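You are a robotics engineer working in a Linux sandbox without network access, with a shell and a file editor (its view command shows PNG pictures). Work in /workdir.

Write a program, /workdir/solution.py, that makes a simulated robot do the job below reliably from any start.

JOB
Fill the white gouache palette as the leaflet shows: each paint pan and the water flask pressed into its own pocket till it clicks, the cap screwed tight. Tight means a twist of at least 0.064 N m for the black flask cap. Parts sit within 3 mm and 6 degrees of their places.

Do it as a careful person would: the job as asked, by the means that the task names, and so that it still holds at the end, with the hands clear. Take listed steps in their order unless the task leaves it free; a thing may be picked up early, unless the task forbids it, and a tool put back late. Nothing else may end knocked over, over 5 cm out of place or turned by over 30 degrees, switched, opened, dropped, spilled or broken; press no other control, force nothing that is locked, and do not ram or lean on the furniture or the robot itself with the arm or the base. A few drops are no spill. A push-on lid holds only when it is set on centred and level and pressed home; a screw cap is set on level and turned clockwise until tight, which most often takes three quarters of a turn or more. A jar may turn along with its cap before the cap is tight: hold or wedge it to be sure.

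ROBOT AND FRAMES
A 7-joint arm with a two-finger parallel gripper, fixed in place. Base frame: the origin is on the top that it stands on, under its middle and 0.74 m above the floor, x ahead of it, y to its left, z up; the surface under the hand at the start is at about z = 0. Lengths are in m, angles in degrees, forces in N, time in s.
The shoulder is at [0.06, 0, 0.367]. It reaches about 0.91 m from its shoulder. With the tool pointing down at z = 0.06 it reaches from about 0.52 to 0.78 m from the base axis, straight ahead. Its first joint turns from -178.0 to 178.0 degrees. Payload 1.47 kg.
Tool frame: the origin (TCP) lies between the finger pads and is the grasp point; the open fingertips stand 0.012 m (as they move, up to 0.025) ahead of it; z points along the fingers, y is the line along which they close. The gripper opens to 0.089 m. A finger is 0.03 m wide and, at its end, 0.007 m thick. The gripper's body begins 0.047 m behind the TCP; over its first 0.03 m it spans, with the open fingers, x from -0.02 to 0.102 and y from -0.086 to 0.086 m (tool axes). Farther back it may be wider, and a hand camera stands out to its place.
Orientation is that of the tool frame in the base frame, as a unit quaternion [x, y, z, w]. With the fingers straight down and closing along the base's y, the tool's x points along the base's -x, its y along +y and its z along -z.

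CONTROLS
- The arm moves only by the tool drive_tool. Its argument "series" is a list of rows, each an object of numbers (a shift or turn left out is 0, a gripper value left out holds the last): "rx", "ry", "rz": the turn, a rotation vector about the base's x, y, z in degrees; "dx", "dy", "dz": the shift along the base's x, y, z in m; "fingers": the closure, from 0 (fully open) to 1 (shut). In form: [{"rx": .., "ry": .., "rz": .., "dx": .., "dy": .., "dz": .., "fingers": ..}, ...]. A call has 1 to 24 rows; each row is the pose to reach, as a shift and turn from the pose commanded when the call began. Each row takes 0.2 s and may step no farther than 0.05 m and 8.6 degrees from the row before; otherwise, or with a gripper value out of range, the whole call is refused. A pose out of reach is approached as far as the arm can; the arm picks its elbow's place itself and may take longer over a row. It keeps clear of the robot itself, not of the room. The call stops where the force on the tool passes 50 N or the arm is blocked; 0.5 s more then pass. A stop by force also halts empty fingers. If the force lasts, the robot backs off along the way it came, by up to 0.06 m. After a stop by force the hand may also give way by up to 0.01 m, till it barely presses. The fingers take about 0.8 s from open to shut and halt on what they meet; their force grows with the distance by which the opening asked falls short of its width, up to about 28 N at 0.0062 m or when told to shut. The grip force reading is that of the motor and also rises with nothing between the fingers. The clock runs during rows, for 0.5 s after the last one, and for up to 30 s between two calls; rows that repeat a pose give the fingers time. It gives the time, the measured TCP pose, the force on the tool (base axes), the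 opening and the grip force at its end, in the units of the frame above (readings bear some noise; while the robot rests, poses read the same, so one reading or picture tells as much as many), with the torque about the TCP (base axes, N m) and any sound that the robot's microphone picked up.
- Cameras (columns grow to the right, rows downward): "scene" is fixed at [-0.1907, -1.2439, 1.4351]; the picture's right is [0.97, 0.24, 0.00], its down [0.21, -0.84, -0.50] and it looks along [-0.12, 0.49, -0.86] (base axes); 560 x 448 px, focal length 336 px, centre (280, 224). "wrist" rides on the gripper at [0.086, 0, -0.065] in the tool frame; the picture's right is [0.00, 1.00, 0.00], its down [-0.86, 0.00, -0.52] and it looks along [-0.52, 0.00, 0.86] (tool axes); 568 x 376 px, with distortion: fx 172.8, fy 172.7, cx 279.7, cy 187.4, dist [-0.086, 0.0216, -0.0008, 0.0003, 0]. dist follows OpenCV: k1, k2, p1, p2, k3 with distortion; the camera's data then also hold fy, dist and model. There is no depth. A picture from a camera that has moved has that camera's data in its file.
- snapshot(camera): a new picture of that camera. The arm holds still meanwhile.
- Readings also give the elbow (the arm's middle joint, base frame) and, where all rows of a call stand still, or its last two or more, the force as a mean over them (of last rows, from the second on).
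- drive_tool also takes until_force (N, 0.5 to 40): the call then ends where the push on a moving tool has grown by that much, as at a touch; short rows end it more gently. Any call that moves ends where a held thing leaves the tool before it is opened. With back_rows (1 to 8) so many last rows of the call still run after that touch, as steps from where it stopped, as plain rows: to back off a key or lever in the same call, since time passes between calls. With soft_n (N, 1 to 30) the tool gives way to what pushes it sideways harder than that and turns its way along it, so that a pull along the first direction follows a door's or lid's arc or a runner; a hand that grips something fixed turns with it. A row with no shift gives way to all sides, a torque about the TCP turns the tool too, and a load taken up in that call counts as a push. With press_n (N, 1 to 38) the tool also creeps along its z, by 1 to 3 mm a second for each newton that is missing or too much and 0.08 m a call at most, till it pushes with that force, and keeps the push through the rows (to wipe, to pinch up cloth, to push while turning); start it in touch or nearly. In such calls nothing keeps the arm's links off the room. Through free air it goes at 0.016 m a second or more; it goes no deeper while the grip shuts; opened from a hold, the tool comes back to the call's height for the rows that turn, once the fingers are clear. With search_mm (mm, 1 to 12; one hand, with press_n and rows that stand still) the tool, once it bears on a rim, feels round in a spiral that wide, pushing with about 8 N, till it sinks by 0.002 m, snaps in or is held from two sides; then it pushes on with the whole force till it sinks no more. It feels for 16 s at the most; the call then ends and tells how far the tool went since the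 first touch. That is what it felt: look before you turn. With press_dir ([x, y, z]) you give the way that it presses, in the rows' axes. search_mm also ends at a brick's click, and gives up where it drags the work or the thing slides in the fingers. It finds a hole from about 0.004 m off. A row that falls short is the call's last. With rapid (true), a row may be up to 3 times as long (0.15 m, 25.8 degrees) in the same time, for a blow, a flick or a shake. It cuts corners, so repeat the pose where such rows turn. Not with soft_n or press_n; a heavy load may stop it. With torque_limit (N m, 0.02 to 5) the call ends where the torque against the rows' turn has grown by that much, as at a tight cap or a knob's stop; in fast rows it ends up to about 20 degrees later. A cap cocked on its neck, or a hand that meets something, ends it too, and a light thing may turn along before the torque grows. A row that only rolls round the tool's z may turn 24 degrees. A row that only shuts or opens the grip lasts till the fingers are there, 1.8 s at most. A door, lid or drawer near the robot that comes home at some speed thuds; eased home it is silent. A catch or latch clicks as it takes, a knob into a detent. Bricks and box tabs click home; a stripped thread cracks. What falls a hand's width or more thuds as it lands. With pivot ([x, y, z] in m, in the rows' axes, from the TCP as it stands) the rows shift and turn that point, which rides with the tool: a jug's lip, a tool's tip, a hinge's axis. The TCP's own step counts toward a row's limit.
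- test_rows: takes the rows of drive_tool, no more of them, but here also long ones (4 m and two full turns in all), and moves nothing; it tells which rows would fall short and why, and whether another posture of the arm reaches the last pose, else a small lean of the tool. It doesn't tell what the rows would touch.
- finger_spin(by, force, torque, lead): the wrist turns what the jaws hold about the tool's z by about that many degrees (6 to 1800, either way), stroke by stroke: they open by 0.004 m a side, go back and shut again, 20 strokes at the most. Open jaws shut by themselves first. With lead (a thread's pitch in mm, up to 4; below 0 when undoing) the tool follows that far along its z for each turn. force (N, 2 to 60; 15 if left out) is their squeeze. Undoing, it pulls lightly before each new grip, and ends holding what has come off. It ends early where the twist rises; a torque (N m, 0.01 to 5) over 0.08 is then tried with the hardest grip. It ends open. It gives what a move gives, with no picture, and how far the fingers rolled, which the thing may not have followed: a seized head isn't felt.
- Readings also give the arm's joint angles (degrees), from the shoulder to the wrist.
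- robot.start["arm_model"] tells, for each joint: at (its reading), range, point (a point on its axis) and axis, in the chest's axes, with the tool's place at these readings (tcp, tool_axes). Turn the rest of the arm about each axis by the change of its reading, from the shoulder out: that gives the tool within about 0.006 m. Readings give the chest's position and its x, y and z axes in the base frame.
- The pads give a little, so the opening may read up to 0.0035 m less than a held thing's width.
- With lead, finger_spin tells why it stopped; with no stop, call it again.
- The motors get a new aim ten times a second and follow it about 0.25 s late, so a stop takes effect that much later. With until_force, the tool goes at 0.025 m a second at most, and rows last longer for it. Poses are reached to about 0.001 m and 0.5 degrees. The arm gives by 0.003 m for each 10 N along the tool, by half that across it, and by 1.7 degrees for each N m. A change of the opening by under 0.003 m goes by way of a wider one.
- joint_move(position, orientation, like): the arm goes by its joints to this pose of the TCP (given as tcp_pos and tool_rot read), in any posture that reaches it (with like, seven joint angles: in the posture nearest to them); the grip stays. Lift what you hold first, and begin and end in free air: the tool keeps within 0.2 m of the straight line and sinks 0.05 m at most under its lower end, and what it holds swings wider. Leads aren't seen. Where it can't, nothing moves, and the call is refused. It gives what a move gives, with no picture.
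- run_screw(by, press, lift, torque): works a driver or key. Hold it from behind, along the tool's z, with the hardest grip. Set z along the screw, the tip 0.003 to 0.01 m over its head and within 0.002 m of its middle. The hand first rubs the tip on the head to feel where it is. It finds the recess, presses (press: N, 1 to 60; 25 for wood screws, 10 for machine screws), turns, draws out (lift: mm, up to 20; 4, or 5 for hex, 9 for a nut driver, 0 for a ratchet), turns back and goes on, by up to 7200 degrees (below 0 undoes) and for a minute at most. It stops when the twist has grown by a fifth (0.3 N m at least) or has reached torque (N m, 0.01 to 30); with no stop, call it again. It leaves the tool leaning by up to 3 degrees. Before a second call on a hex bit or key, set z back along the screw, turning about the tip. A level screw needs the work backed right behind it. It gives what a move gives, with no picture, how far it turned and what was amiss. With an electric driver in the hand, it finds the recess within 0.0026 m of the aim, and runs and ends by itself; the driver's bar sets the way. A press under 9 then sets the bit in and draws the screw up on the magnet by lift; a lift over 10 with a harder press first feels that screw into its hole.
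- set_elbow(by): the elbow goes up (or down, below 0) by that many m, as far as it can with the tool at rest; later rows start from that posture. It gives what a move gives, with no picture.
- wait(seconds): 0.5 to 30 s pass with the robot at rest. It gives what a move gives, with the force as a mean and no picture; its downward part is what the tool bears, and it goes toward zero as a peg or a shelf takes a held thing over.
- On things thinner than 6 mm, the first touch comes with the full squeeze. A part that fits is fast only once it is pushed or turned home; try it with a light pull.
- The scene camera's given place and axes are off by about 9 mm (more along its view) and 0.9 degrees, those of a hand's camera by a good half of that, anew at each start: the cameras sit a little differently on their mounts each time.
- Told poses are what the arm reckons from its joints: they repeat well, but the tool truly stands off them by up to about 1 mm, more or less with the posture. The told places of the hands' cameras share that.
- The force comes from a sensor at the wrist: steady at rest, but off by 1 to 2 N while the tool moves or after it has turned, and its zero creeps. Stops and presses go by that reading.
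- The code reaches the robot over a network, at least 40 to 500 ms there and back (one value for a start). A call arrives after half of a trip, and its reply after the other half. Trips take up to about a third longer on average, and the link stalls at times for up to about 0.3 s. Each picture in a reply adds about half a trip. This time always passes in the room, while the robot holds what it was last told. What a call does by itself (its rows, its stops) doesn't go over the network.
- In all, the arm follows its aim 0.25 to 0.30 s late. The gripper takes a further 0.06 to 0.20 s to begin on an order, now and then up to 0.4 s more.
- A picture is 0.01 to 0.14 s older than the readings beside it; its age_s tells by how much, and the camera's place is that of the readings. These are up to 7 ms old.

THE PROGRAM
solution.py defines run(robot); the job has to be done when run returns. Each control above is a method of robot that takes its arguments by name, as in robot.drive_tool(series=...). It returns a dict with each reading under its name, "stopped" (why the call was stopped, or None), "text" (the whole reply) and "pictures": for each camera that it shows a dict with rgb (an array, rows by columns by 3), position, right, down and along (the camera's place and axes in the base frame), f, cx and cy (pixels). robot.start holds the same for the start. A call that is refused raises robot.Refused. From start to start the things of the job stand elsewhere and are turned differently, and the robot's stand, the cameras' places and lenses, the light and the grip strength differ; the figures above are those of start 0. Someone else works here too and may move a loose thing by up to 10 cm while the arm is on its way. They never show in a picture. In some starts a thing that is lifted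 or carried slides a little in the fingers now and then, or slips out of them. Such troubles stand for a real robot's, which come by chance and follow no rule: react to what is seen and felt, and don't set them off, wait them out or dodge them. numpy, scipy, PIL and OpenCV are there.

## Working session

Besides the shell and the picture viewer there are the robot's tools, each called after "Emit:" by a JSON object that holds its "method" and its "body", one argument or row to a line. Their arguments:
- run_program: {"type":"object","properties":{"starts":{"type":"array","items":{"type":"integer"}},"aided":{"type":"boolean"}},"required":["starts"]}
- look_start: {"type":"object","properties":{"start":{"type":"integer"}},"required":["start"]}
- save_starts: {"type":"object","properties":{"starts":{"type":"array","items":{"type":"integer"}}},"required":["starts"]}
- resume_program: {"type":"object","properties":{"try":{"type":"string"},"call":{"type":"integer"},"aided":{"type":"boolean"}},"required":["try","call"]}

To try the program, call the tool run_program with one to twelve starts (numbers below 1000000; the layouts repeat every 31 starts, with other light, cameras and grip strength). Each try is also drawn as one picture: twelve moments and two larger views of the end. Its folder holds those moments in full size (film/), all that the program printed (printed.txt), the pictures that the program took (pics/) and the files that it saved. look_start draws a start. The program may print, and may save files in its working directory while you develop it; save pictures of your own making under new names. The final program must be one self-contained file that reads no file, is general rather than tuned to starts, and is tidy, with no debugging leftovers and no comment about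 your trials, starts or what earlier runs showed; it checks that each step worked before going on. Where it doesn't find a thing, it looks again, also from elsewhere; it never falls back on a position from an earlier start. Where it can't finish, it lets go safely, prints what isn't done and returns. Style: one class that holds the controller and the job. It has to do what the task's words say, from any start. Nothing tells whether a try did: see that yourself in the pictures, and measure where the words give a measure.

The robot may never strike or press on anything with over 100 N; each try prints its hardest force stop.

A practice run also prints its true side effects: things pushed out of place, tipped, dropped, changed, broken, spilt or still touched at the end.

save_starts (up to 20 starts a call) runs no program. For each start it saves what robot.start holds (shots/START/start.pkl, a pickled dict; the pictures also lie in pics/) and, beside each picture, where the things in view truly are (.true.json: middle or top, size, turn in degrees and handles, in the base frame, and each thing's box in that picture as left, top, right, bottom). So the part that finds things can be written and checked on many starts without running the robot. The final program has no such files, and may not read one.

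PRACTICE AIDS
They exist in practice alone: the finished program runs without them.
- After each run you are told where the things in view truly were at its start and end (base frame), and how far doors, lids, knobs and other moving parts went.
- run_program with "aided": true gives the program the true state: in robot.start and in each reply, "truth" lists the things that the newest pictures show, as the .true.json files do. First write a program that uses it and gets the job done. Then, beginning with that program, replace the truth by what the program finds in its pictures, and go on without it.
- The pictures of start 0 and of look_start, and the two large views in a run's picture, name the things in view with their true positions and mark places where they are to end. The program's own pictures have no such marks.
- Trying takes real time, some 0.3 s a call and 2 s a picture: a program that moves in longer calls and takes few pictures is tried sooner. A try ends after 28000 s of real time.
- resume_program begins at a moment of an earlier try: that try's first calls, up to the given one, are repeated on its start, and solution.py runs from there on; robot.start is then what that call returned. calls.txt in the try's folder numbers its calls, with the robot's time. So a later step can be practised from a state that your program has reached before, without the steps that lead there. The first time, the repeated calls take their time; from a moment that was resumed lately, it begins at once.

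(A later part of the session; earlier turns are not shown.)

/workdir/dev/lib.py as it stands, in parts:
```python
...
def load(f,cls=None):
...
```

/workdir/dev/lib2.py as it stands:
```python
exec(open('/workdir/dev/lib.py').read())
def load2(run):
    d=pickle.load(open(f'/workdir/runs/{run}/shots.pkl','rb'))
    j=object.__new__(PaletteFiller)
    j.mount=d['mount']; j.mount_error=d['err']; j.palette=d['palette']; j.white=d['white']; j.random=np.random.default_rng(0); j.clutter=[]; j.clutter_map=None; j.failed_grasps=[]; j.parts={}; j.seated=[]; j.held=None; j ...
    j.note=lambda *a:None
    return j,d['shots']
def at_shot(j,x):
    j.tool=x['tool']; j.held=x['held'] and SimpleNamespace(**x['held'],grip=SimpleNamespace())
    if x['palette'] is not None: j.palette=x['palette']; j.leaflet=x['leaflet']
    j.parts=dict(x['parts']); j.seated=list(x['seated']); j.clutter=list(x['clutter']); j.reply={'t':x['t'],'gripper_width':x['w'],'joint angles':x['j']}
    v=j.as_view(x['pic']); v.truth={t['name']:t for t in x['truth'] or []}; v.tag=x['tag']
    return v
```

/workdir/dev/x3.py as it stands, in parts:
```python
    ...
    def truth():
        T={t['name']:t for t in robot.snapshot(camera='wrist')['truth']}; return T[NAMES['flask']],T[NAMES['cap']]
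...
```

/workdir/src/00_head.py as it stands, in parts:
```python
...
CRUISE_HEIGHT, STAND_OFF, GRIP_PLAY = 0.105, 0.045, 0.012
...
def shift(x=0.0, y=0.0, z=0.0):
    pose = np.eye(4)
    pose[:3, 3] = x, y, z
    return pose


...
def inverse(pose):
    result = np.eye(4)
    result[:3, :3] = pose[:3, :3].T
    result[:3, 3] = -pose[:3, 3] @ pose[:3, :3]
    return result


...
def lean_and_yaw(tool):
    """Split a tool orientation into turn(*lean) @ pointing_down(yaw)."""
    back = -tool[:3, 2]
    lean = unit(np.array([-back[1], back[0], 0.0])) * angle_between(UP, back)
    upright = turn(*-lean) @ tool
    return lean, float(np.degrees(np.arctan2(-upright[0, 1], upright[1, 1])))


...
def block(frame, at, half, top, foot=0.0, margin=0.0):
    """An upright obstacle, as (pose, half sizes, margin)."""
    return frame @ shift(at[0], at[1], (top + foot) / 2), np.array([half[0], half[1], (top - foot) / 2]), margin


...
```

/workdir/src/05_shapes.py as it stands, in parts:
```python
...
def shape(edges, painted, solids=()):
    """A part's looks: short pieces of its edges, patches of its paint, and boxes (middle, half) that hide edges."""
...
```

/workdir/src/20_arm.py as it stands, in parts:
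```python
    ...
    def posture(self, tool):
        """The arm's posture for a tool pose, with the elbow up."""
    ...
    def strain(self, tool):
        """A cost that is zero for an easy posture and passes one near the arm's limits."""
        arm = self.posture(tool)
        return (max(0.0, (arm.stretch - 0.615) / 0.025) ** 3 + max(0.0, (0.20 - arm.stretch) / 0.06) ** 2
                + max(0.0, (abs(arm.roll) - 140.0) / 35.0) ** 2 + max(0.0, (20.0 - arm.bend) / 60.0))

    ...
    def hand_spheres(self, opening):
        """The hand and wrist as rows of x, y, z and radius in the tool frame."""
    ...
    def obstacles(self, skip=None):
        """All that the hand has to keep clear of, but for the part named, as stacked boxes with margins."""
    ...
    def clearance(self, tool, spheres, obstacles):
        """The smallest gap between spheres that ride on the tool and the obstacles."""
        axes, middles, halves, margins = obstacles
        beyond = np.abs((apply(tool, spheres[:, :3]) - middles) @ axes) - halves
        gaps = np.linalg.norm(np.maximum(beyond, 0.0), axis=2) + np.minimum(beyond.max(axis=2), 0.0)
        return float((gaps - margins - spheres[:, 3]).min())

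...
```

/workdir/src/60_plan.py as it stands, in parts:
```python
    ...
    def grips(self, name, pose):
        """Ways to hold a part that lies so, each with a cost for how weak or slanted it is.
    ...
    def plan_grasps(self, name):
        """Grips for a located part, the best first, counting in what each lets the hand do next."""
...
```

Emit:
{"method": "run_program", "body": {
  "starts": [58,59,60,61,63,64,71,72,74,76,77,78],
  "aided": true
}}

```text
start 58: the program ran to its end; ended at 461 s after 297 calls; force stops 0; side effects: none; picture: runs/036_start58/film.png
truly, at the start (base frame, m): yellow paint pan middle [0.378, 0.093, 0.016], turned 7.0 degrees; orange paint pan middle [0.579, -0.351, 0.016], turned -57.0 degrees; red paint pan middle [0.398, 0.032, 0.016], turned 74.0 degrees; blue paint pan middle [0.324, -0.147, 0.007], turned 75.0 degrees; green paint pan middle [0.71, -0.458, 0.014], turned 8.0 degrees; brown paint pan middle [0.304, 0.018, 0.016], turned -169.0 degrees; water flask middle [0.447, -0.182, 0.035], turned -173.0 degrees; black flask cap middle [0.547, -0.286, 0.017], turned 67.0 degrees
truly, at the end (base frame, m): yellow paint pan middle [0.472, -0.107, 0.026], turned -45.0 degrees; orange paint pan middle [0.491, -0.126, 0.026], turned -46.0 degrees; red paint pan middle [0.51, -0.145, 0.026], turned 135.0 degrees; blue paint pan middle [0.529, -0.165, 0.026], turned 135.0 degrees; green paint pan middle [0.548, -0.184, 0.026], turned -45.0 degrees; brown paint pan middle [0.567, -0.203, 0.026], turned 135.0 degrees; water flask middle [0.623, -0.228, 0.045], turned 135.0 degrees; black flask cap middle [0.623, -0.228, 0.067], turned 57.0 degrees; white gouache palette middle [0.558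, -0.162, 0.02], turned -45.0 degrees; gouache work board middle [0.558, -0.163, 0.008], turned -45.0 degrees; gouache set leaflet middle [0.722, 0.02, 0.133], turned -47.0 degrees
[150] red SETBACK the grip missed it
[438] cap   spin [-0.3 -1.4  0.5] 708.0 the twist at the wrist rose to the torque asked for
The palette is filled and the cap is tight.
catches 7 {'pop', 'snap'} cpu 31 shots 65

start 59: the program ran to its end; ended at 524 s after 315 calls; force stops 0; side effects: none; picture: runs/036_start59/film.png
truly, at the start (base frame, m): yellow paint pan middle [0.556, 0.015, 0.016], turned 56.0 degrees; orange paint pan middle [0.66, -0.222, 0.016], turned 82.0 degrees; red paint pan middle [0.307, -0.059, 0.016], turned 4.0 degrees; blue paint pan middle [0.242, 0.089, 0.016], turned 31.0 degrees; green paint pan middle [0.415, -0.208, 0.013], turned 122.0 degrees; brown paint pan middle [0.195, 0.119, 0.007], turned -36.0 degrees; water flask middle [0.358, -0.178, 0.026], turned -109.0 degrees; black flask cap middle [0.521, -0.341, 0.008], turned 179.0 degrees; white gouache palette middle [0.488, -0.092, 0.02], turned -45.0 degrees; gouache work board middle [0.488, -0.092, 0.008], turned -45.0 degrees
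truly, at the end (base frame, m): yellow paint pan middle [0.402, -0.037, 0.026], turned 135.0 degrees; orange paint pan middle [0.421, -0.056, 0.026], turned 135.0 degrees; red paint pan middle [0.44, -0.075, 0.026], turned -46.0 degrees; blue paint pan middle [0.459, -0.094, 0.026], turned -45.0 degrees; green paint pan middle [0.478, -0.113, 0.026], turned 135.0 degrees; brown paint pan middle [0.497, -0.132, 0.026], turned -45.0 degrees; water flask middle [0.553, -0.157, 0.045], turned -45.0 degrees; black flask cap middle [0.553, -0.157, 0.067], turned -154.0 degrees; white gouache palette middle [0.488, -0.092, 0.02], turned -45.0 degrees; gouache work board middle [0.488, -0.092, 0.008], turned -45.0 degrees; gouache set leaflet middle [0.673, 0.093, 0.133], turned -45.0 degrees
[492] cap   spin [-1.3 -0.7  1.9] 703.0 the twist at the wrist rose to the torque asked for
The palette is filled and the cap is tight.
catches 7 {'snap', 'pop'} cpu 28 shots 62

start 60: the program ran to its end; ended at 480 s after 312 calls; force stops 0; side effects: none; picture: runs/036_start60/film.png
truly, at the start (base frame, m): yellow paint pan middle [0.37, 0.24, 0.016], turned -128.0 degrees; orange paint pan middle [0.245, 0.049, 0.016], turned -140.0 degrees; red paint pan middle [0.572, 0.532, 0.007], turned 74.0 degrees; blue paint pan middle [0.485, 0.366, 0.016], turned 1.0 degrees; green paint pan middle [0.344, 0.059, 0.016], turned -5.0 degrees; brown paint pan middle [0.5, 0.461, 0.007], turned 36.0 degrees; water flask middle [0.301, 0.191, 0.035], turned -16.0 degrees; black flask cap middle [0.47, 0.087, 0.017], turned 120.0 degrees; white gouache palette middle [0.474, 0.219, 0.02], turned -135.0 degrees; gouache work board middle [0.474, 0.219,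 0.008], turned -135.0 degrees
truly, at the end (base frame, m): yellow paint pan middle [0.529, 0.305, 0.026], turned -135.0 degrees; orange paint pan middle [0.51, 0.286, 0.026], turned -135.0 degrees; red paint pan middle [0.491, 0.267, 0.026], turned 44.0 degrees; blue paint pan middle [0.472, 0.248, 0.026], turned 45.0 degrees; green paint pan middle [0.453, 0.229, 0.026], turned 45.0 degrees; brown paint pan middle [0.433, 0.209, 0.026], turned 45.0 degrees; water flask middle [0.409, 0.154, 0.045], turned -135.0 degrees; black flask cap middle [0.409, 0.154, 0.067], turned 110.0 degrees; white gouache palette middle [0.474, 0.219, 0.02], turned -135.0 degrees; gouache work board middle [0.474, 0.219, 0.008], turned -135.0 degrees; gouache set leaflet middle [0.622, 0.012, 0.133], turned -137.0 degrees
[457] cap   spin [0.2 0.2 0.9] 713.0 the twist at the wrist rose to the torque asked for
The palette is filled and the cap is tight.
catches 7 {'pop', 'snap'} cpu 28 shots 64

start 61: the program ran to its end; ended at 646 s after 406 calls; force stops 0; side effects: none; picture: runs/036_start61/film.png
truly, at the start (base frame, m): yellow paint pan middle [0.738, -0.137, 0.007], turned -71.0 degrees; red paint pan middle [0.629, -0.182, 0.016], turned -80.0 degrees; blue paint pan middle [0.718, -0.412, 0.007], turned -160.0 degrees; green paint pan middle [0.443, -0.172, 0.016], turned -139.0 degrees; brown paint pan middle [0.514, -0.126, 0.007], turned 125.0 degrees; water flask middle [0.186, -0.396, 0.035], turned -83.0 degrees; black flask cap middle [0.43, -0.392, 0.017], turned 149.0 degrees; white gouache palette middle [0.39, -0.28, 0.02], turned -180.0 degrees; gouache work board middle [0.39, -0.28, 0.008], turned -180.0 degrees
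truly, at the end (base frame, m): yellow paint pan middle [0.489, -0.256, 0.026], turned 180.0 degrees; orange paint pan middle [0.462, -0.256, 0.026], turned 0.0 degrees; red paint pan middle [0.435, -0.256, 0.026], turned -180.0 degrees; blue paint pan middle [0.408, -0.256, 0.026], turned 180.0 degrees; green paint pan middle [0.381, -0.256, 0.026], turned -180.0 degrees; brown paint pan middle [0.354, -0.256, 0.026], turned 0.0 degrees; water flask middle [0.297, -0.278, 0.045], turned 0.0 degrees; black flask cap middle [0.297, -0.278, 0.067], turned 131.0 degrees; white gouache palette middle [0.389, -0.278, 0.02], turned -180.0 degrees; gouache work board middle [0.389, -0.279, 0.008], turned -180.0 degrees; gouache set leaflet middle [0.378, -0.542, 0.133], turned 179.0 degrees
[141] orange SETBACK it is no longer there
[162] orange searching for orange
[320] blue SETBACK the arm was stopped (stopped in row 1: the held thing left the tool; the commanded pose is
[619] cap   spin [-0.7 -1.4  0.8] 714.0 the twist at the wrist rose to the torque asked for
The palette is filled and the cap is tight.
catches 7 {'pop', 'snap'} cpu 45 shots 78

start 63: the program ran to its end; ended at 414 s after 429 calls; force stops 0; side effects: none; picture: runs/036_start63/film.png
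truly, at the start (base frame, m): orange paint pan middle [0.625, 0.256, 0.007], turned -53.0 degrees; red paint pan middle [0.264, 0.469, 0.007], turned 76.0 degrees; green paint pan middle [0.619, 0.394, 0.007], turned 115.0 degrees; water flask middle [0.534, 0.279, 0.035], turned 151.0 degrees; black flask cap middle [0.33, 0.465, 0.013], turned -87.0 degrees; white gouache palette middle [0.26, 0.33, 0.02], turned 0.0 degrees; gouache work board middle [0.26, 0.33, 0.008], turned 0.0 degrees; gouache set leaflet middle [0.26, 0.592, 0.133], turned 0.0 degrees
truly, at the end (base frame, m): yellow paint pan middle [0.086, 0.314, 0.016], turned -109.0 degrees; brown paint pan middle [0.102, 0.407, 0.016], turned -114.0 degrees; water flask middle [0.534, 0.279, 0.035], turned 151.0 degrees
yellow joint move refused it found no way there; nothing moved
[270] yellow joint move refused it found no way there; nothing moved
[271] yellow joint move refused it found no way there; nothing moved
[281] yellow joint move refused it found no way there; nothing moved
[282] yellow joint move refused it found no way there; nothing moved
[291] yellow joint move refused it found no way there; nothing moved
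[292] yellow joint move refused it found no way there; nothing moved
[298] yellow SETBACK there is no clear way for the arm
[300] yellow joint move refused it found no way there; nothing moved
[301] yellow joint move refused it found no way there; nothing moved
[308] yellow joint move refused it found no way there; nothing moved
[309] yellow joint move refused it found no way there; nothing moved
[319] yellow joint move refused it found no way there; nothing moved
[320] yellow joint move refused it found no way there; nothing moved
[329] yellow joint move refused it found no way there; nothing moved
[330] yellow joint move refused it found no way there; nothing moved
[336] yellow SETBACK there is no clear way for the arm
[338] yellow joint move refused it found no way there; nothing moved
[339] yellow joint move refused it found no way there; nothing moved
[346] yellow joint move refused it found no way there; nothing moved
[347] yellow joint move refused it found no way there; nothing moved
[357] yellow joint move refused it found no way there; nothing moved
[358] yellow joint move refused it found no way there; nothing moved
[367] yellow joint move refused it found no way there; nothing moved
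[368] yellow joint move refused it found no way there; nothing moved
[374] yellow SETBACK there is no clear way for the arm
[376] yellow joint move refused it found no way there; nothing moved
[377] yellow joint move refused it found no way there; nothing moved
[384] yellow joint move refused it found no way there; nothing moved
[385] yellow joint move refused it found no way there; nothing moved
[395] yellow joint move refused it found no way there; nothing moved
[396] yellow joint move refused it found no way there; nothing moved
[405] yellow joint move refused it found no way there; nothing moved
[406] yellow joint move refused it found no way there; nothing moved
[412] yellow SETBACK there is no clear way for the arm
Stopped: yellow: there is no clear way for the arm. Not done: yellow, orange, red, blue, green, brown, flask, cap.
catches 0 set() cpu 76 shots 13

start 64: the program ran to its end; ended at 533 s after 356 calls; force stops 0; side effects: none; picture: runs/036_start64/film.png
truly, at the start (base frame, m): yellow paint pan middle [0.424, -0.095, 0.016], turned -11.0 degrees; orange paint pan middle [0.81, -0.266, 0.007], turned -22.0 degrees; red paint pan middle [0.262, 0.182, 0.007], turned 34.0 degrees; blue paint pan middle [0.338, 0.14, 0.016], turned -57.0 degrees; green paint pan middle [0.713, -0.081, 0.016], turned 111.0 degrees; water flask middle [0.661, -0.377, 0.031], turned 111.0 degrees; black flask cap middle [0.711, -0.218, 0.017], turned -36.0 degrees
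truly, at the end (base frame, m): yellow paint pan middle [0.436, -0.002, 0.026], turned -45.0 degrees; orange paint pan middle [0.455, -0.021, 0.026], turned -45.0 degrees; red paint pan middle [0.475, -0.04, 0.026], turned -45.0 degrees; blue paint pan middle [0.494, -0.059, 0.026], turned -45.0 degrees; green paint pan middle [0.513, -0.078, 0.026], turned 135.0 degrees; brown paint pan middle [0.532, -0.097, 0.026], turned 135.0 degrees; water flask middle [0.587, -0.122, 0.045], turned 135.0 degrees; black flask cap middle [0.587, -0.122, 0.067], turned -41.0 degrees; white gouache palette middle [0.523, -0.057, 0.02], turned -45.0 degrees; gouache work board middle [0.523, -0.057, 0.008], turned -45.0 degrees; gouache set leaflet middle [0.668, 0.158, 0.133], turned -45.0 degrees
[403] cap SETBACK it is no longer there
[510] cap   spin [-0.1  0.7  1.9] 715.0 the twist at the wrist rose to the torque asked for
The palette is filled and the cap is tight.
catches 7 {'pop', 'snap'} cpu 36 shots 73

start 71: the program ran to its end; ended at 560 s after 324 calls; force stops 0; side effects: none; picture: runs/036_start71/film.png
truly, at the start (base frame, m): yellow paint pan middle [0.298, 0.088, 0.016], turned -65.0 degrees; red paint pan middle [0.361, -0.104, 0.007], turned -116.0 degrees; blue paint pan middle [0.314, -0.03, 0.015], turned 126.0 degrees; green paint pan middle [0.668, -0.05, 0.016], turned -88.0 degrees; brown paint pan middle [0.458, 0.176, 0.016], turned 141.0 degrees; water flask middle [0.636, -0.328, 0.035], turned -84.0 degrees; black flask cap middle [0.718, -0.354, 0.008], turned -96.0 degrees
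truly, at the end (base frame, m): yellow paint pan middle [0.436, -0.001, 0.026], turned 135.0 degrees; orange paint pan middle [0.455, -0.021, 0.026], turned -45.0 degrees; red paint pan middle [0.474, -0.04, 0.026], turned -45.0 degrees; blue paint pan middle [0.493, -0.059, 0.026], turned 135.0 degrees; green paint pan middle [0.513, -0.078, 0.026], turned -45.0 degrees; brown paint pan middle [0.532, -0.097, 0.026], turned 135.0 degrees; water flask middle [0.587, -0.122, 0.045], turned -45.0 degrees; black flask cap middle [0.587, -0.122, 0.067], turned -119.0 degrees; white gouache palette middle [0.522, -0.057, 0.02], turned -45.0 degrees; gouache work board middle [0.523, -0.057, 0.008], turned -45.0 degrees; gouache set leaflet middle [0.679, 0.144, 0.133], turned -45.0 degrees
[532] cap   spin [-0.  -0.3  2.2] 721.0 the twist at the wrist rose to the torque asked for
The palette is filled and the cap is tight.
catches 7 {'snap', 'pop'} cpu 36 shots 68

start 72: the program ran to its end; ended at 662 s after 362 calls; force stops 0; side effects: none; picture: runs/036_start72/film.png
truly, at the start (base frame, m): yellow paint pan middle [0.76, 0.107, 0.014], turned -165.0 degrees; orange paint pan middle [0.448, -0.157, 0.016], turned -32.0 degrees; red paint pan middle [0.613, 0.252, 0.016], turned 147.0 degrees; blue paint pan middle [0.54, 0.179, 0.016], turned 112.0 degrees; green paint pan middle [0.444, 0.195, 0.007], turned 100.0 degrees; brown paint pan middle [0.65, 0.186, 0.016], turned 110.0 degrees; water flask middle [0.268, -0.309, 0.015], turned 116.0 degrees; black flask cap middle [0.396, -0.28, 0.008], turned 102.0 degrees; white gouache palette middle [0.474, 0.007, 0.02], turned -135.0 degrees; gouache work board middle [0.474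, 0.007, 0.008], turned -135.0 degrees; gouache set leaflet middle [0.659, -0.178, 0.133], turned -135.0 degrees
truly, at the end (base frame, m): yellow paint pan middle [0.529, 0.094, 0.026], turned 46.0 degrees; orange paint pan middle [0.51, 0.075, 0.026], turned -135.0 degrees; red paint pan middle [0.491, 0.056, 0.026], turned 45.0 degrees; blue paint pan middle [0.472, 0.037, 0.026], turned 45.0 degrees; green paint pan middle [0.453, 0.017, 0.026], turned 45.0 degrees; brown paint pan middle [0.434, -0.002, 0.026], turned 45.0 degrees; water flask middle [0.409, -0.058, 0.045], turned -135.0 degrees; black flask cap middle [0.409, -0.058, 0.067], turned 173.0 degrees; white gouache palette middle [0.474, 0.008, 0.02], turned -135.0 degrees; gouache work board middle [0.474, 0.007, 0.008], turned -135.0 degrees; gouache set leaflet middle [0.659, -0.178, 0.133], turned -135.0 degrees
[227] red SETBACK the grip missed it
[624] cap   spin [-1.2 -0.4  1.9] 726.0 the twist at the wrist rose to the torque asked for
The palette is filled and the cap is tight.
catches 7 {'snap', 'pop'} cpu 47 shots 74

start 74: the program ran to its end; ended at 472 s after 321 calls; force stops 0; side effects: none; picture: runs/036_start74/film.png
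truly, at the start (base frame, m): yellow paint pan middle [0.256, 0.488, 0.016], turned -7.0 degrees; orange paint pan middle [0.465, 0.123, 0.011], turned -6.0 degrees; blue paint pan middle [0.193, 0.434, 0.011], turned -5.0 degrees; green paint pan middle [0.444, 0.046, 0.016], turned -28.0 degrees; brown paint pan middle [0.441, 0.485, 0.016], turned -109.0 degrees; water flask middle [0.352, -0.063, 0.035], turned 40.0 degrees; gouache set leaflet middle [0.592, 0.24, 0.133], turned -90.0 degrees; white gouache palette middle [0.33, 0.24, 0.02], turned -90.0 degrees; gouache work board middle [0.33, 0.24, 0.008], turned -90.0 degrees; checked neckerchief middle [0.492, -0.269, 0.021], its own corners [[0.464, -0.306, 0.001], [0.391, -0.22, 0.004], [0.465, -0.206, 0.025], [0.62, -0.357, 0.001]], 26% lying open
truly, at the end (base frame, m): yellow paint pan middle [0.308, 0.34, 0.026], turned -90.0 degrees; orange paint pan middle [0.308, 0.313, 0.026], turned -90.0 degrees; red paint pan middle [0.308, 0.286, 0.026], turned -90.0 degrees; blue paint pan middle [0.308, 0.259, 0.026], turned -90.0 degrees; green paint pan middle [0.308, 0.232, 0.026], turned -90.0 degrees; brown paint pan middle [0.308, 0.205, 0.026], turned -90.0 degrees; water flask middle [0.33, 0.147, 0.045], turned 90.0 degrees; black flask cap middle [0.33, 0.147, 0.067], turned -151.0 degrees; white gouache palette middle [0.33, 0.239, 0.02], turned -90.0 degrees; gouache work board middle [0.33, 0.24, 0.008], turned -90.0 degrees; gouache set leaflet middle [0.592, 0.24, 0.133], turned -90.0 degrees
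[452] cap   spin [-0.4  0.9 -1.3] 710.0 the twist at the wrist rose to the torque asked for
The palette is filled and the cap is tight.
catches 7 {'snap', 'pop'} cpu 32 shots 62

start 76: the program ran to its end; ended at 593 s after 322 calls; force stops 0; side effects: none; picture: runs/036_start76/film.png
truly, at the start (base frame, m): yellow paint pan middle [0.319, 0.422, 0.016], turned -96.0 degrees; orange paint pan middle [0.534, 0.473, 0.01], turned 121.0 degrees; red paint pan middle [0.269, 0.193, 0.012], turned 18.0 degrees; blue paint pan middle [0.26, 0.343, 0.016], turned 50.0 degrees; green paint pan middle [0.73, 0.232, 0.016], turned -167.0 degrees; brown paint pan middle [0.417, 0.188, 0.007], turned -69.0 degrees; water flask middle [0.511, 0.164, 0.02], turned -80.0 degrees; black flask cap middle [0.65, 0.443, 0.017], turned 10.0 degrees; teal t-shirt middle [0.046, 0.478, 0.036], its own corners (two of the hem, then the upper outer ends) [[0.028, 0.469, 0.025], [0.049, 0.463, 0.005], [0.065, 0.538, 0.005], [0.07, 0.373, 0.012]], the middle of its top edge [0.108, 0.474, 0.005], 19% lying open; sample basket middle [0.05, 0.47, 0.03], turned 0.0 degrees
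truly, at the end (base frame, m): yellow paint pan middle [0.461, 0.308, 0.026], turned 180.0 degrees; orange paint pan middle [0.488, 0.308, 0.026], turned 180.0 degrees; red paint pan middle [0.515, 0.308, 0.026], turned 179.0 degrees; blue paint pan middle [0.542, 0.308, 0.026], turned 0.0 degrees; green paint pan middle [0.569, 0.308, 0.026], turned 180.0 degrees; brown paint pan middle [0.596, 0.308, 0.026], turned 0.0 degrees; water flask middle [0.653, 0.33, 0.045], turned 180.0 degrees; black flask cap middle [0.653, 0.33, 0.067], turned -46.0 degrees; white gouache palette middle [0.561, 0.33, 0.02], turned 0.0 degrees; gouache work board middle [0.56, 0.33, 0.008], turned 0.0 degrees; gouache set leaflet middle [0.514, 0.596, 0.133], turned 1.0 degrees
[561] cap   spin [-0.6 -0.7  1.2] 709.0 the twist at the wrist rose to the torque asked for
The palette is filled and the cap is tight.
catches 7 {'snap', 'pop'} cpu 35 shots 66

start 77: the program ran to its end; ended at 449 s after 314 calls; force stops 0; side effects: none; picture: runs/036_start77/film.png
truly, at the start (base frame, m): yellow paint pan middle [0.494, 0.198, 0.007], turned 77.0 degrees; orange paint pan middle [0.707, -0.287, 0.016], turned 32.0 degrees; red paint pan middle [0.62, -0.008, 0.016], turned 36.0 degrees; blue paint pan middle [0.296, -0.158, 0.007], turned -32.0 degrees; green paint pan middle [0.558, -0.217, 0.016], turned 86.0 degrees; brown paint pan middle [0.331, 0.057, 0.014], turned -106.0 degrees; water flask middle [0.744, -0.403, 0.035], turned 125.0 degrees; black flask cap middle [0.578, -0.399, 0.008], turned -13.0 degrees; white gouache palette middle [0.594, -0.127, 0.02], turned -45.0 degrees; gouache work board middle [0.594, -0.127, 0.008], turned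 -45.0 degrees
truly, at the end (base frame, m): yellow paint pan middle [0.507, -0.073, 0.026], turned -45.0 degrees; orange paint pan middle [0.527, -0.092, 0.026], turned -45.0 degrees; red paint pan middle [0.546, -0.111, 0.026], turned 135.0 degrees; blue paint pan middle [0.565, -0.13, 0.026], turned -45.0 degrees; green paint pan middle [0.584, -0.149, 0.026], turned 135.0 degrees; brown paint pan middle [0.603, -0.168, 0.026], turned 135.0 degrees; water flask middle [0.659, -0.193, 0.045], turned 135.0 degrees; black flask cap middle [0.659, -0.193, 0.067], turned 16.0 degrees; white gouache palette middle [0.594, -0.128, 0.02], turned -45.0 degrees; gouache work board middle [0.594, -0.127, 0.008], turned -45.0 degrees; gouache set leaflet middle [0.832, -0.01, 0.133], turned -42.0 degrees
[425] cap   spin [-1.   0.1  1.5] 711.0 the twist at the wrist rose to the torque asked for
The palette is filled and the cap is tight.
catches 7 {'pop', 'snap'} cpu 30 shots 66

start 78: the program ran to its end; ended at 270 s after 222 calls; force stops 0; side effects: none; picture: runs/036_start78/film.png
truly, at the start (base frame, m): yellow paint pan middle [0.566, 0.384, 0.016], turned -21.0 degrees; orange paint pan middle [0.456, 0.058, 0.007], turned -51.0 degrees; green paint pan middle [0.762, 0.151, 0.007], turned -176.0 degrees; water flask middle [0.375, 0.156, 0.035], turned 43.0 degrees; black flask cap middle [0.726, 0.232, 0.014], turned 60.0 degrees; white gouache palette middle [0.41, 0.28, 0.02], turned 0.0 degrees; gouache work board middle [0.41, 0.28, 0.008], turned 0.0 degrees; gouache set leaflet middle [0.499, 0.543, 0.133], turned -2.0 degrees
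truly, at the end (base frame, m): yellow paint pan middle [0.31, 0.257, 0.026], turned 0.0 degrees; orange paint pan middle [0.337, 0.257, 0.026], turned 0.0 degrees; red paint pan middle [0.364, 0.257, 0.026], turned 0.0 degrees; blue paint pan middle [0.064, 0.259, 0.007], turned 166.0 degrees; green paint pan middle [0.762, 0.151, 0.007], turned -176.0 degrees; brown paint pan middle [0.103, 0.362, 0.016], turned 66.0 degrees; water flask middle [0.375, 0.156, 0.035], turned 43.0 degrees; black flask cap middle [0.726, 0.232, 0.014], turned 60.0 degrees; teal t-shirt middle [-0.104, 0.428, 0.036], its own corners (two of the hem, then the upper outer ends) [[-0.122, 0.419, 0.025], [-0.101, 0.413, 0.005], [-0.085, 0.488, 0.005], [-0.08, 0.323, 0.012]], the middle of its top edge [-0.042, 0.424, 0.005], 19% lying open; sample basket middle [-0.1, 0.42, 0.03], turned 0.0 degrees; white gouache palette middle [0.41, 0.28, 0.02], turned 0.0 degrees; gouache work board middle [0.41, 0.28, 0.008], turned 0.0 degrees
[147] blue SETBACK there is no room for the hand
[165] blue SETBACK there is no room for the hand
[181] blue SETBACK there is no room for the hand
[198] blue SETBACK there is no room for the hand
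[218] blue SETBACK there is no room for the hand
[228] blue SETBACK there is no room for the hand
[247] blue SETBACK there is no room for the hand
[263] blue SETBACK there is no room for the hand
Stopped: blue: there is no room for the hand. Not done: blue, green, brown, flask, cap.
catches 3 {'snap'} cpu 48 shots 42
```

```bash
cd /workdir; head -50 runs/036_start63/log.txt | cut -c1-140; echo; awk -F'[][]' '$2>=128 && $2<=170' runs/036_start78/log.txt | cut -c1-150
```

```text
[4] palette match 0.92 [0.258 0.332] [1. 0.]
[10] palette match 0.75
[13] palette match 0.88
[18] palette match 0.79
[21] palette match 0.88
[21] palette fit [ 0.39 -2.94  0.38 -0.21 -1.48  0.27 -0.38 -0.15 -0.42 -0.01] 784 792
[21] palette fit [-0.    0.    0.   -0.21 -1.51  0.27 -0.38 -0.14 -0.42 -0.01] 784 792
[55] joint move refused it found no way there; nothing moved
[56] joint move refused it found no way there; nothing moved
[58] joint move refused it found no way there; nothing moved
[59] joint move refused it found no way there; nothing moved
[60] joint move refused it found no way there; nothing moved
[61] joint move refused it found no way there; nothing moved
[62] joint move refused it found no way there; nothing moved
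[64] joint move refused it found no way there; nothing moved
[64] centring the arm False [9.9, 16.1, 120.1, 96.3, -13.9, 91.6, 145.5]
[65] joint move refused it found no way there; nothing moved
[66] joint move refused it found no way there; nothing moved
[68] joint move refused it found no way there; nothing moved
[69] joint move refused it found no way there; nothing moved
[71] joint move refused it found no way there; nothing moved
[72] joint move refused it found no way there; nothing moved
[74] centring the arm False [88.1, 33.6, 98.2, 31.2, -56.6, 138.7, 154.2]
[77] joint move refused it found no way there; nothing moved
[78] joint move refused it found no way there; nothing moved
[84] centring the arm False [88.1, 33.6, 98.2, 31.2, -56.6, 138.7, 154.2]
[87] joint move refused it found no way there; nothing moved
[88] joint move refused it found no way there; nothing moved
[94] survey: no look at [0.3  0.49 0.02]
[94]    fit yellow 3 [0.62 0.94] [-174.  -16.   16.] 0
[94]    fit orange 3 [0.62 0.91] [365. -74.   7.] 0
[94]    fit red 3 [0.55 0.92] [  3. 140.   7.] 0
[94]    fit blue 3 [0.54 0.9 ] [-100. -128.   16.] 31
[94]    fit green 2 [0.44 0.88] [360.  64.   7.] 0
[94]    fit green 3 [0.39 0.  ] [283. -56.  20.] 161
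[94]    fit green 3 [0.47 0.  ] [109. -45.  19.] 170
[94]    fit brown 1 [0.46 0.57] [438.  70.  27.] 146
[94]    fit brown 1 [0.44 0.42] [459. 198.  31.] 70
[94]    fit brown 3 [0.19 0.06] [71. 61. 19.] 90
[94]    fit brown 3 [0.27 0.06] [-133.  -21.   21.] 97
[94]    fit brown 3 [0.39 0.  ] [283. -56.  20.] 161
[94]    fit brown 3 [0.47 0.  ] [109. -45.  19.] 170
[94]    fit flask 3 [0.65 1.  ] [275. -51.  35.] 0
[94]    fit cap 3 [0.61 1.  ] [ 71. 135.  12.] 20
[94] yellow
[106] joint move refused it found no way there; nothing moved
[106] joint move refused it found no way there; nothing moved
[112] centring the arm False [88.1, 33.6, 98.2, 31.2, -56.6, 138.7, 154.2]
[113] joint move refused it found no way there; nothing moved
[114] joint move refused it found no way there; nothing moved

[133]   heard snap
[134] blue
[137] centring the arm False [84.7, 7.1, 2.7, 158.6, -1.2, 14.1, 118.6]
[147]    fit brown 2 [0.7  0.98] [-307.   82.   16.] 0
[147]    fit blue 2 [0.6  0.98] [-346.  -21.    7.] 0
[147] SETBACK there is no room for the hand
[153] blue
[155] centring the arm False [82.5, 7.7, -5.3, 157.7, 2.3, 14.8, -105.0]
[165]    fit blue 2 [0.69 0.98] [-346.  -21.    7.] 0
[165] SETBACK there is no room for the hand
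```

View /workdir/runs/036_start63/film.png

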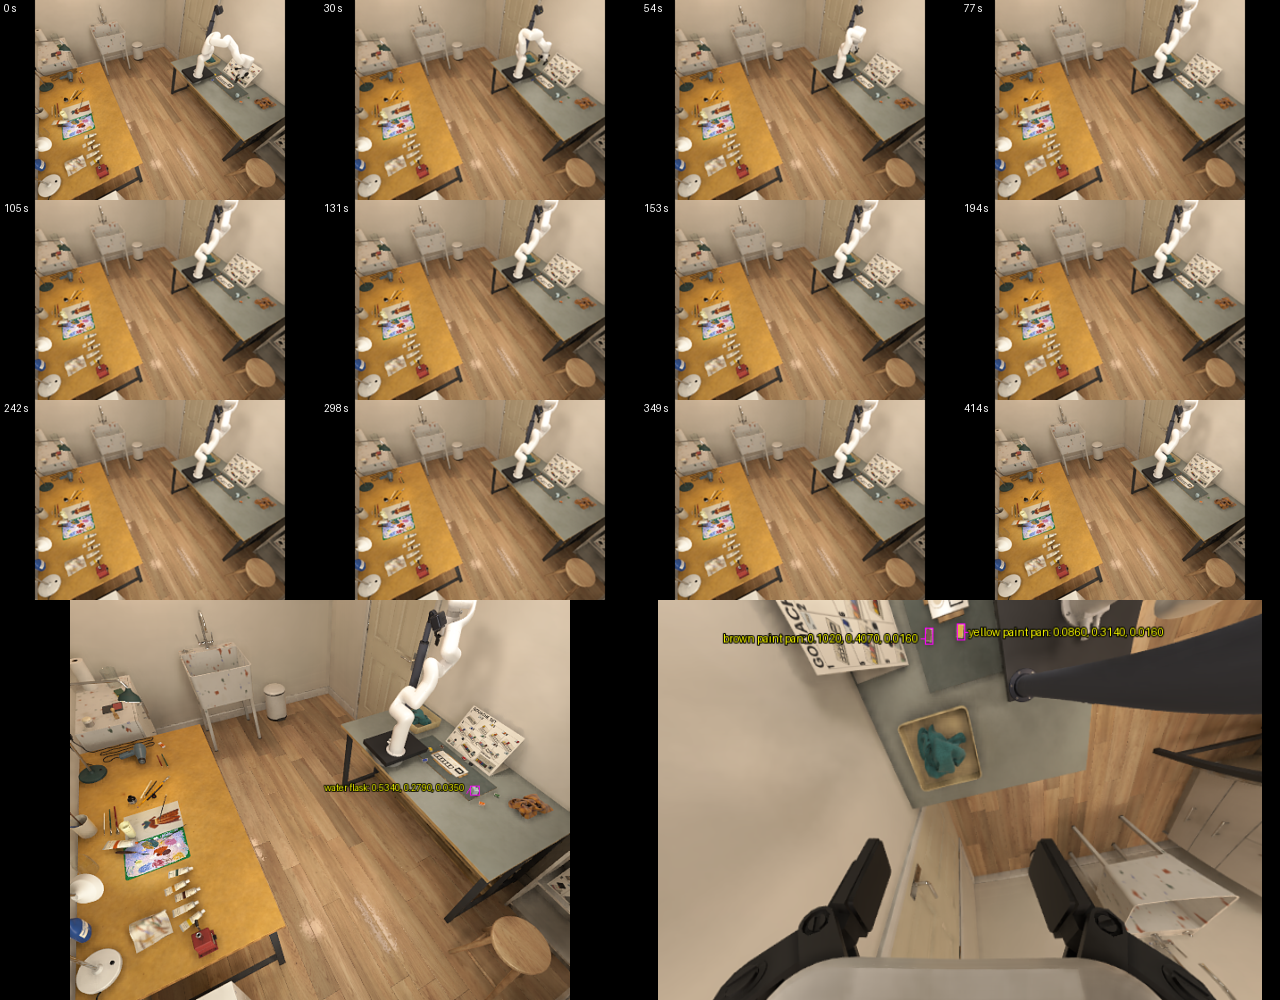

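```bash
cd /workdir; cat > /tmp/t.py <<'EOF'
exec(open('/workdir/dev/lib2.py').read())
d=pickle.load(open('runs/036_start63/shots.pkl','rb'))
for s in d['shots']: print(round(s['t']),s['tag'],s['tool'][:3,3].round(3),round(lean_and_yaw(s['tool'])[1]),s['j'])
for j0,t0,path,j1,ok in d['drives'][:18]: print(t0[:3,3].round(2),'->',path[-1][:3,3].round(2),len(path),round(lean_and_yaw(t0)[1]),round(lean_and_yaw(path[-1])[1]),j1,ok)
EOF
python /tmp/t.py; sed -n 36,60p runs/036_start63/calls.txt
```

```text
4 find_palette [0.262 0.368 0.345] 0 [21.4, -12.8, 37.1, 124.7, 8.4, 65.8, -125.6]
10 calibrate [0.272 0.396 0.134] 0 [59.8, 15.7, 1.9, 133.3, -0.9, 31.0, -117.8]
13 calibrate [0.194 0.289 0.133] -75 [65.6, -3.4, -0.4, 159.6, -0.3, 24.1, -39.3]
18 calibrate [0.211 0.235 0.134] -165 [56.7, -11.0, 0.7, 167.5, 0.0, 23.5, 42.2]
21 calibrate [0.286 0.418 0.134] 120 [61.3, 19.5, 0.3, 127.4, -0.1, 33.1, 121.5]
25 survey [0.447 0.278 0.215] 150 [41.6, 9.9, -6.1, 124.7, 1.9, 45.5, 64.4]
30 survey [0.085 0.349 0.215] -90 [71.4, -13.3, 14.8, 150.9, 5.0, 41.7, -8.0]
34 survey [0.52  0.272 0.215] -180 [41.2, 20.1, -11.6, 110.7, 5.5, 49.9, 26.7]
37 survey [0.326 0.28  0.215] 150 [53.0, -6.0, -6.5, 143.9, -1.2, 41.9, 77.5]
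41 survey [0.026 0.47  0.215] 135 [76.2, 9.6, 18.2, 125.5, -4.1, 45.5, 141.9]
45 survey [0.516 0.229 0.214] 90 [39.3, 16.1, -13.4, 116.6, 5.4, 48.0, 112.7]
48 survey [0.283 0.19  0.215] 90 [47.1, -25.4, -7.1, 161.3, -4.6, 43.8, 134.0]
54 survey [-0.15   0.385  0.216] 165 [58.5, 6.6, 60.5, 133.0, -8.4, 43.9, 139.8]
[0.47 0.25 0.35] -> [0.26 0.37 0.34] 9 0 0 [21.4, -12.8, 37.1, 124.7, 8.4, 65.8, -125.6] True
[0.26 0.37 0.34] -> [0.27 0.4  0.13] 8 7 0 [59.8, 15.7, 1.9, 133.3, -0.9, 31.0, -117.8] True
[0.27 0.4  0.13] -> [0.19 0.29 0.13] 13 0 -75 [65.6, -3.4, -0.4, 159.6, -0.3, 24.1, -39.3] True
[0.19 0.29 0.13] -> [0.21 0.23 0.13] 15 -75 -165 [56.7, -11.0, 0.7, 167.5, 0.0, 23.5, 42.2] True
[0.21 0.23 0.13] -> [0.29 0.42 0.13] 13 -165 120 [61.3, 19.5, 0.3, 127.4, -0.1, 33.1, 121.5] True
[0.29 0.42 0.13] -> [0.45 0.28 0.22] 10 120 150 [41.6, 9.9, -6.1, 124.7, 1.9, 45.5, 64.4] True
[0.45 0.28 0.21] -> [0.09 0.35 0.22] 19 150 -90 [71.4, -13.3, 14.8, 150.9, 5.0, 41.7, -8.0] True
[0.09 0.35 0.22] -> [0.52 0.27 0.22] 16 -90 180 [41.2, 20.1, -11.6, 110.7, 5.5, 49.9, 26.7] True
[0.52 0.27 0.21] -> [0.33 0.28 0.22] 8 -180 150 [53.0, -6.0, -6.5, 143.9, -1.2, 41.9, 77.5] True
[0.33 0.28 0.22] -> [0.03 0.47 0.22] 13 150 135 [76.2, 9.6, 18.2, 125.5, -4.1, 45.5, 141.9] True
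[0.03 0.47 0.22] -> [0.52 0.23 0.22] 18 135 90 [39.3, 16.1, -13.4, 116.6, 5.4, 48.0, 112.7] True
[0.52 0.23 0.21] -> [0.28 0.19 0.22] 9 90 90 [47.1, -25.4, -7.1, 161.3, -4.6, 43.8, 134.0] True
[0.28 0.19 0.21] -> [-0.15  0.38  0.22] 18 90 165 [58.5, 6.6, 60.5, 133.0, -8.4, 43.9, 139.8] True
36 45.6 s snapshot
37 45.9 s test_rows
38 48.4 s drive_tool
39 48.5 s snapshot
40 48.8 s test_rows
41 53.7 s drive_tool
42 53.8 s snapshot
43 54.9 s drive_tool
44 56.5 s drive_tool
45 57.7 s drive_tool
46 59.0 s drive_tool
47 60.0 s drive_tool
48 61.3 s drive_tool
49 62.5 s drive_tool
50 63.8 s drive_tool
51 65.0 s drive_tool
52 66.0 s drive_tool
53 67.5 s drive_tool
54 69.0 s drive_tool
55 70.7 s drive_tool
56 71.7 s drive_tool
57 72.8 s drive_tool
58 73.7 s drive_tool
59 77.1 s drive_tool
60 78.2 s drive_tool
```

```bash
cd /workdir; grep -h -A3 "fit blue 2.*-34[0-9]" runs/024_start16/log.txt | head -20 | cut -c1-150; cat > /tmp/t.py <<'EOF'
exec(open('/workdir/dev/lib2.py').read())
j,S=load2('036_start78')
x=[s for s in S if s['t']<=166 and 'blue' in s['parts']][-1]; v=at_shot(j,x); n='blue'
P=inverse(j.palette)
print(x['t'],x['tag'],(j.parts[n]).round(3)); 
for c in j.clutter: print((c[0])[:3,3].round(3),(c[0])[:2,0].round(2),c[1].round(3))
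ob=j.obstacles(skip=n); R=[]
for c,g in j.grips(n,j.parts[n]):
    t=j.parts[n]@g.tool; sp=j.hand_spheres(g.width+g.play)
    g0=j.clearance(t,np.vstack([sp,j.hand_spheres(g.width)]),ob)
    if g0<-0.012: continue
    g1=j.clearance(t,np.vstack([sp-[0,0,b,0] for b in (0.003,0.006,0.01,0.015,0.025,STAND_OFF)]),ob)
    R.append((min(g0,g1),g0,g1,c,g,j.strain(t),j.strain(t@shift(z=-STAND_OFF)),t))
R.sort(key=lambda r:-r[0])
for r in R[:14]:
    t=r[-1]; sp=j.hand_spheres(r[4].width+r[4].play)
    gs=[[j.clearance(t,s[None],tuple(a[i:i+1] for a in ob)) for s in sp] for i in range(len(ob[0]))]; i,k=np.unravel_index(np.argmin(gs),np.shape(gs))
    print(np.round(r[1:3],4),round(r[3],1),r[4].spin,np.round(r[4].kind,4).tolist(),'strain',np.round(r[5:7],1),j.posture(t).joints.round().tolist(),'obst',i,sp[k].round(3))
ims=[s['pic']['rgb'] for s in S if 140<s['t']<166][:4]
cv2.imwrite('v.png',cv2.cvtColor(np.vstack([np.hstack(ims[i:i+2]) for i in (0,2)]),cv2.COLOR_RGB2BGR))
EOF
python /tmp/t.py
```

```text
[181]    fit blue 2 [0.65 0.93] [-345.  -20.    7.] 0
[192]   grip 16.87 spin 90 kind [0.02, -12.0, 18.0, -0.01, -0.0025] square False
[192]    near blue 0.62 0.94
[192]   shift [-0.2  0.   0. ]
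164.8 look_closely [[ 0.971  0.241 -0.     0.065]
 [-0.241  0.971  0.     0.259]
 [ 0.     0.     1.     0.007]
 [ 0.     0.     0.     1.   ]]
[0.901 0.406 0.03 ] [0. 1.] [0.058 0.05  0.03 ]
[0.901 0.406 0.055] [0. 1.] [0.032 0.025 0.055]
[-0.047  0.435  0.03 ] [0. 1.] [0.175 0.082 0.03 ]
[-0.047  0.435  0.055] [0. 1.] [0.15  0.058 0.055]
[-0.0007  0.0011] 9.4 270 [0.02, -6.0, 18.0, 0.01, -0.0025] strain [0. 0.] [60.0, 37.0, 0.0, 136.0, 43.0, 24.0, -56.0] obst 0 [0.015 0.026 0.024 0.   ]
[-0.0014  0.0005] 8.1 270 [0.02, -12.0, 18.0, 0.0, -0.0025] strain [0. 0.] [81.0, 20.0, 0.0, 155.0, 53.0, 24.0, -45.0] obst 6 [-0.006 -0.033 -0.022  0.012]
[-0.0017  0.0002] 8.8 270 [0.02, -6.0, 18.0, 0.005, -0.0025] strain [0. 0.] [60.0, 36.0, 0.0, 138.0, 43.0, 23.0, -58.0] obst 6 [-0.006 -0.033 -0.022  0.012]
[-0.0017  0.0009] 9.4 270 [0.02, -24.0, 18.0, -0.005, -0.0025] strain [0. 0.] [77.0, 24.0, 0.0, 147.0, 32.0, 36.0, -26.0] obst 0 [0.015 0.026 0.024 0.   ]
[-0.0018  0.0003] 9.6 90 [0.02, 42.0, -18.0, 0.005, -0.005] strain [1.4 1.5] [71.0, 64.0, 0.0, 95.0, -164.0, -64.0, -11.0] obst 0 [-0.015 -0.026  0.024  0.   ]
[-0.0021 -0.0006] 10.2 90 [0.02, 48.0, -18.0, 0.01, -0.0025] strain [1.5 1.6] [72.0, 69.0, 0.0, 89.0, -164.0, -71.0, -8.0] obst 6 [-0.006  0.045 -0.037  0.017]
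[-0.0021  0.0006] 8.3 270 [0.02, -12.0, 18.0, 0.005, -0.0025] strain [0. 0.] [81.0, 21.0, 0.0, 154.0, 52.0, 24.0, -44.0] obst 0 [0.015 0.026 0.024 0.   ]
[-0.0022 -0.0014] 9.6 90 [0.02, 54.0, -18.0, 0.01, -0.0025] strain [1.6 1.8] [72.0, 75.0, 0.0, 82.0, -165.0, -78.0, -6.0] obst 6 [ 0.006  0.045 -0.037  0.017]
[-0.0023 -0.0004] 8.8 90 [0.02, 48.0, -18.0, 0.005, -0.005] strain [1.5 1.6] [72.0, 70.0, 0.0, 88.0, -165.0, -72.0, -8.0] obst 0 [-0.015 -0.026  0.024  0.   ]
[-0.0025  0.    ] 8.6 90 [0.02, 30.0, -18.0, 0.005, -0.0025] strain [0.3 0.4] [76.0, 28.0, 0.0, 142.0, 26.0, 43.0, 160.0] obst 0 [-0.015 -0.026  0.024  0.   ]
[-0.0025  0.    ] 8.6 270 [0.02, -30.0, 18.0, -0.005, -0.0025] strain [0. 0.] [76.0, 28.0, 0.0, 142.0, 26.0, 43.0, -20.0] obst 0 [0.015 0.026 0.024 0.   ]
[-0.0025  0.0002] 7.6 270 [0.02, -18.0, 18.0, 0.0, -0.0025] strain [0. 0.] [78.0, 22.0, 0.0, 151.0, 40.0, 30.0, -34.0] obst 0 [0.015 0.026 0.024 0.   ]
[-0.0026  0.    ] 9.2 270 [0.02, -24.0, 18.0, -0.01, 0.0] strain [0. 0.] [77.0, 24.0, 0.0, 148.0, 33.0, 36.0, -26.0] obst 6 [ 0.006 -0.045 -0.037  0.017]
[-0.0027 -0.0007] 9.0 270 [0.02, -6.0, 18.0, 0.0, -0.0025] strain [0.7 0. ] [59.0, 35.0, 0.0, 139.0, -136.0, -23.0, 121.0] obst 6 [-0.006 -0.033 -0.022  0.012]Traceback (most recent call last):
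  File "/tmp/t.py", line 20, in <module>
    cv2.imwrite('v.png',cv2.cvtColor(np.vstack([np.hstack(ims[i:i+2]) for i in (0,2)]),cv2.COLOR_RGB2BGR))
                                     ~~~~~~~~~^^^^^^^^^^^^^^^^^^^^^^^^^^^^^^^^^^^^^^^^
    return _nx.concatenate(arrs, 0, dtype=dtype, casting=casting)
           ~~~~~~~~~~~~~~~^^^^^^^^^^^^^^^^^^^^^^^^^^^^^^^^^^^^^^^
ValueError: all the input array dimensions except for the concatenation axis must match exactly, but along dimension 1, the array at index 0 has size 1136 and the array at index 1 has size 568
```

View /workdir/v.png

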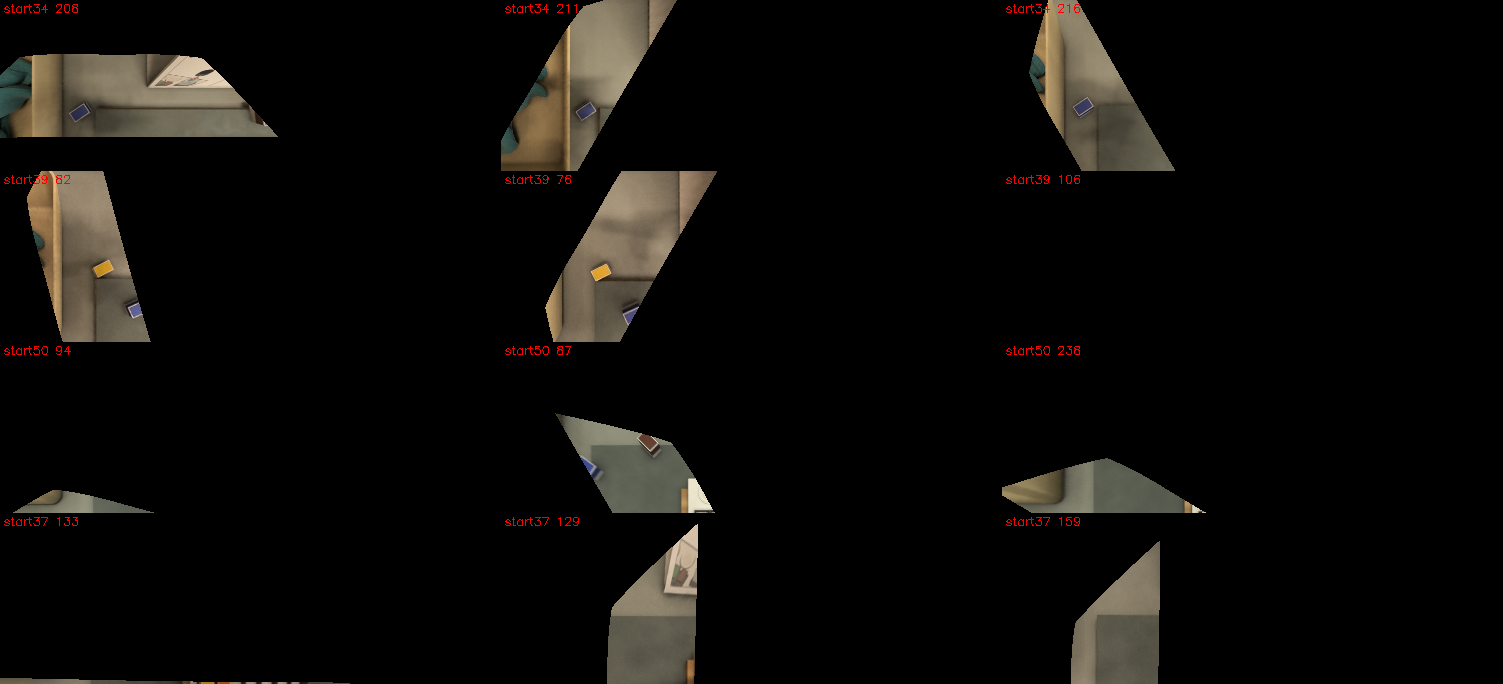

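```bash
cd /workdir; cat > /tmp/t.py <<'EOF'
exec(open('/workdir/dev/lib2.py').read())
j,S=load2('036_start78')
x=[s for s in S if s['t']<=166 and 'blue' in s['parts']][-1]; v=at_shot(j,x); n='blue'
for k,t in v.truth.items():
    if 'basket' in k or 'shirt' in k: print({a:b for a,b in t.items() if a in('name','centre','size','yaw','foot_top_z')})
for m in (0.005,0.0,-0.01):
    j.clutter=[block(shift(-0.1,0.42),(0,0),(0.135,0.125),0.06,margin=m)]
    print(m)
    for c,g in itertools.islice(j.plan_grasps(n),0,3): print('  ',round(c,2),g.spin,np.round(g.kind,4).tolist())
ims=[s['pic']['rgb'] for s in S if 140<s['t']<190][:4]
cv2.imwrite('v.png',cv2.cvtColor(np.vstack([np.hstack(ims[i:i+2]) for i in (0,2)]),cv2.COLOR_RGB2BGR))
EOF
python /tmp/t.py
```

```text
{'name': 'sample basket', 'centre': [-0.1, 0.42, 0.03], 'size': [0.27, 0.25, 0.06], 'yaw': 0.0, 'foot_top_z': [0.0, 0.06]}
{'name': 'teal t-shirt', 'centre': [-0.104, 0.428, 0.036]}
{'name': 'folded teal t-shirt', 'centre': [0.021, 0.19, -0.29], 'size': [0.189, 0.229, 0.021], 'yaw': -1.0, 'foot_top_z': [-0.302, -0.278]}
0.005
   7.84 270 [0.02, -6.0, 0.0, -0.01, 0.0]
   8.33 270 [0.02, -6.0, 0.0, -0.01, -0.0025]
   9.23 270 [0.02, -6.0, 0.0, -0.01, 0.003]
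0.0
   5.75 270 [0.02, 0.0, 0.0, 0.0, 0.0]
   5.99 270 [0.02, 0.0, 0.0, 0.0, -0.0025]
   6.56 270 [0.02, -6.0, 0.0, -0.005, -0.0025]
-0.01
   5.06 270 [0.02, -6.0, 0.0, 0.0, 0.0]
   5.29 270 [0.02, -6.0, 0.0, -0.005, 0.0]
   5.41 270 [0.02, -6.0, 0.0, 0.0, -0.0025]
```

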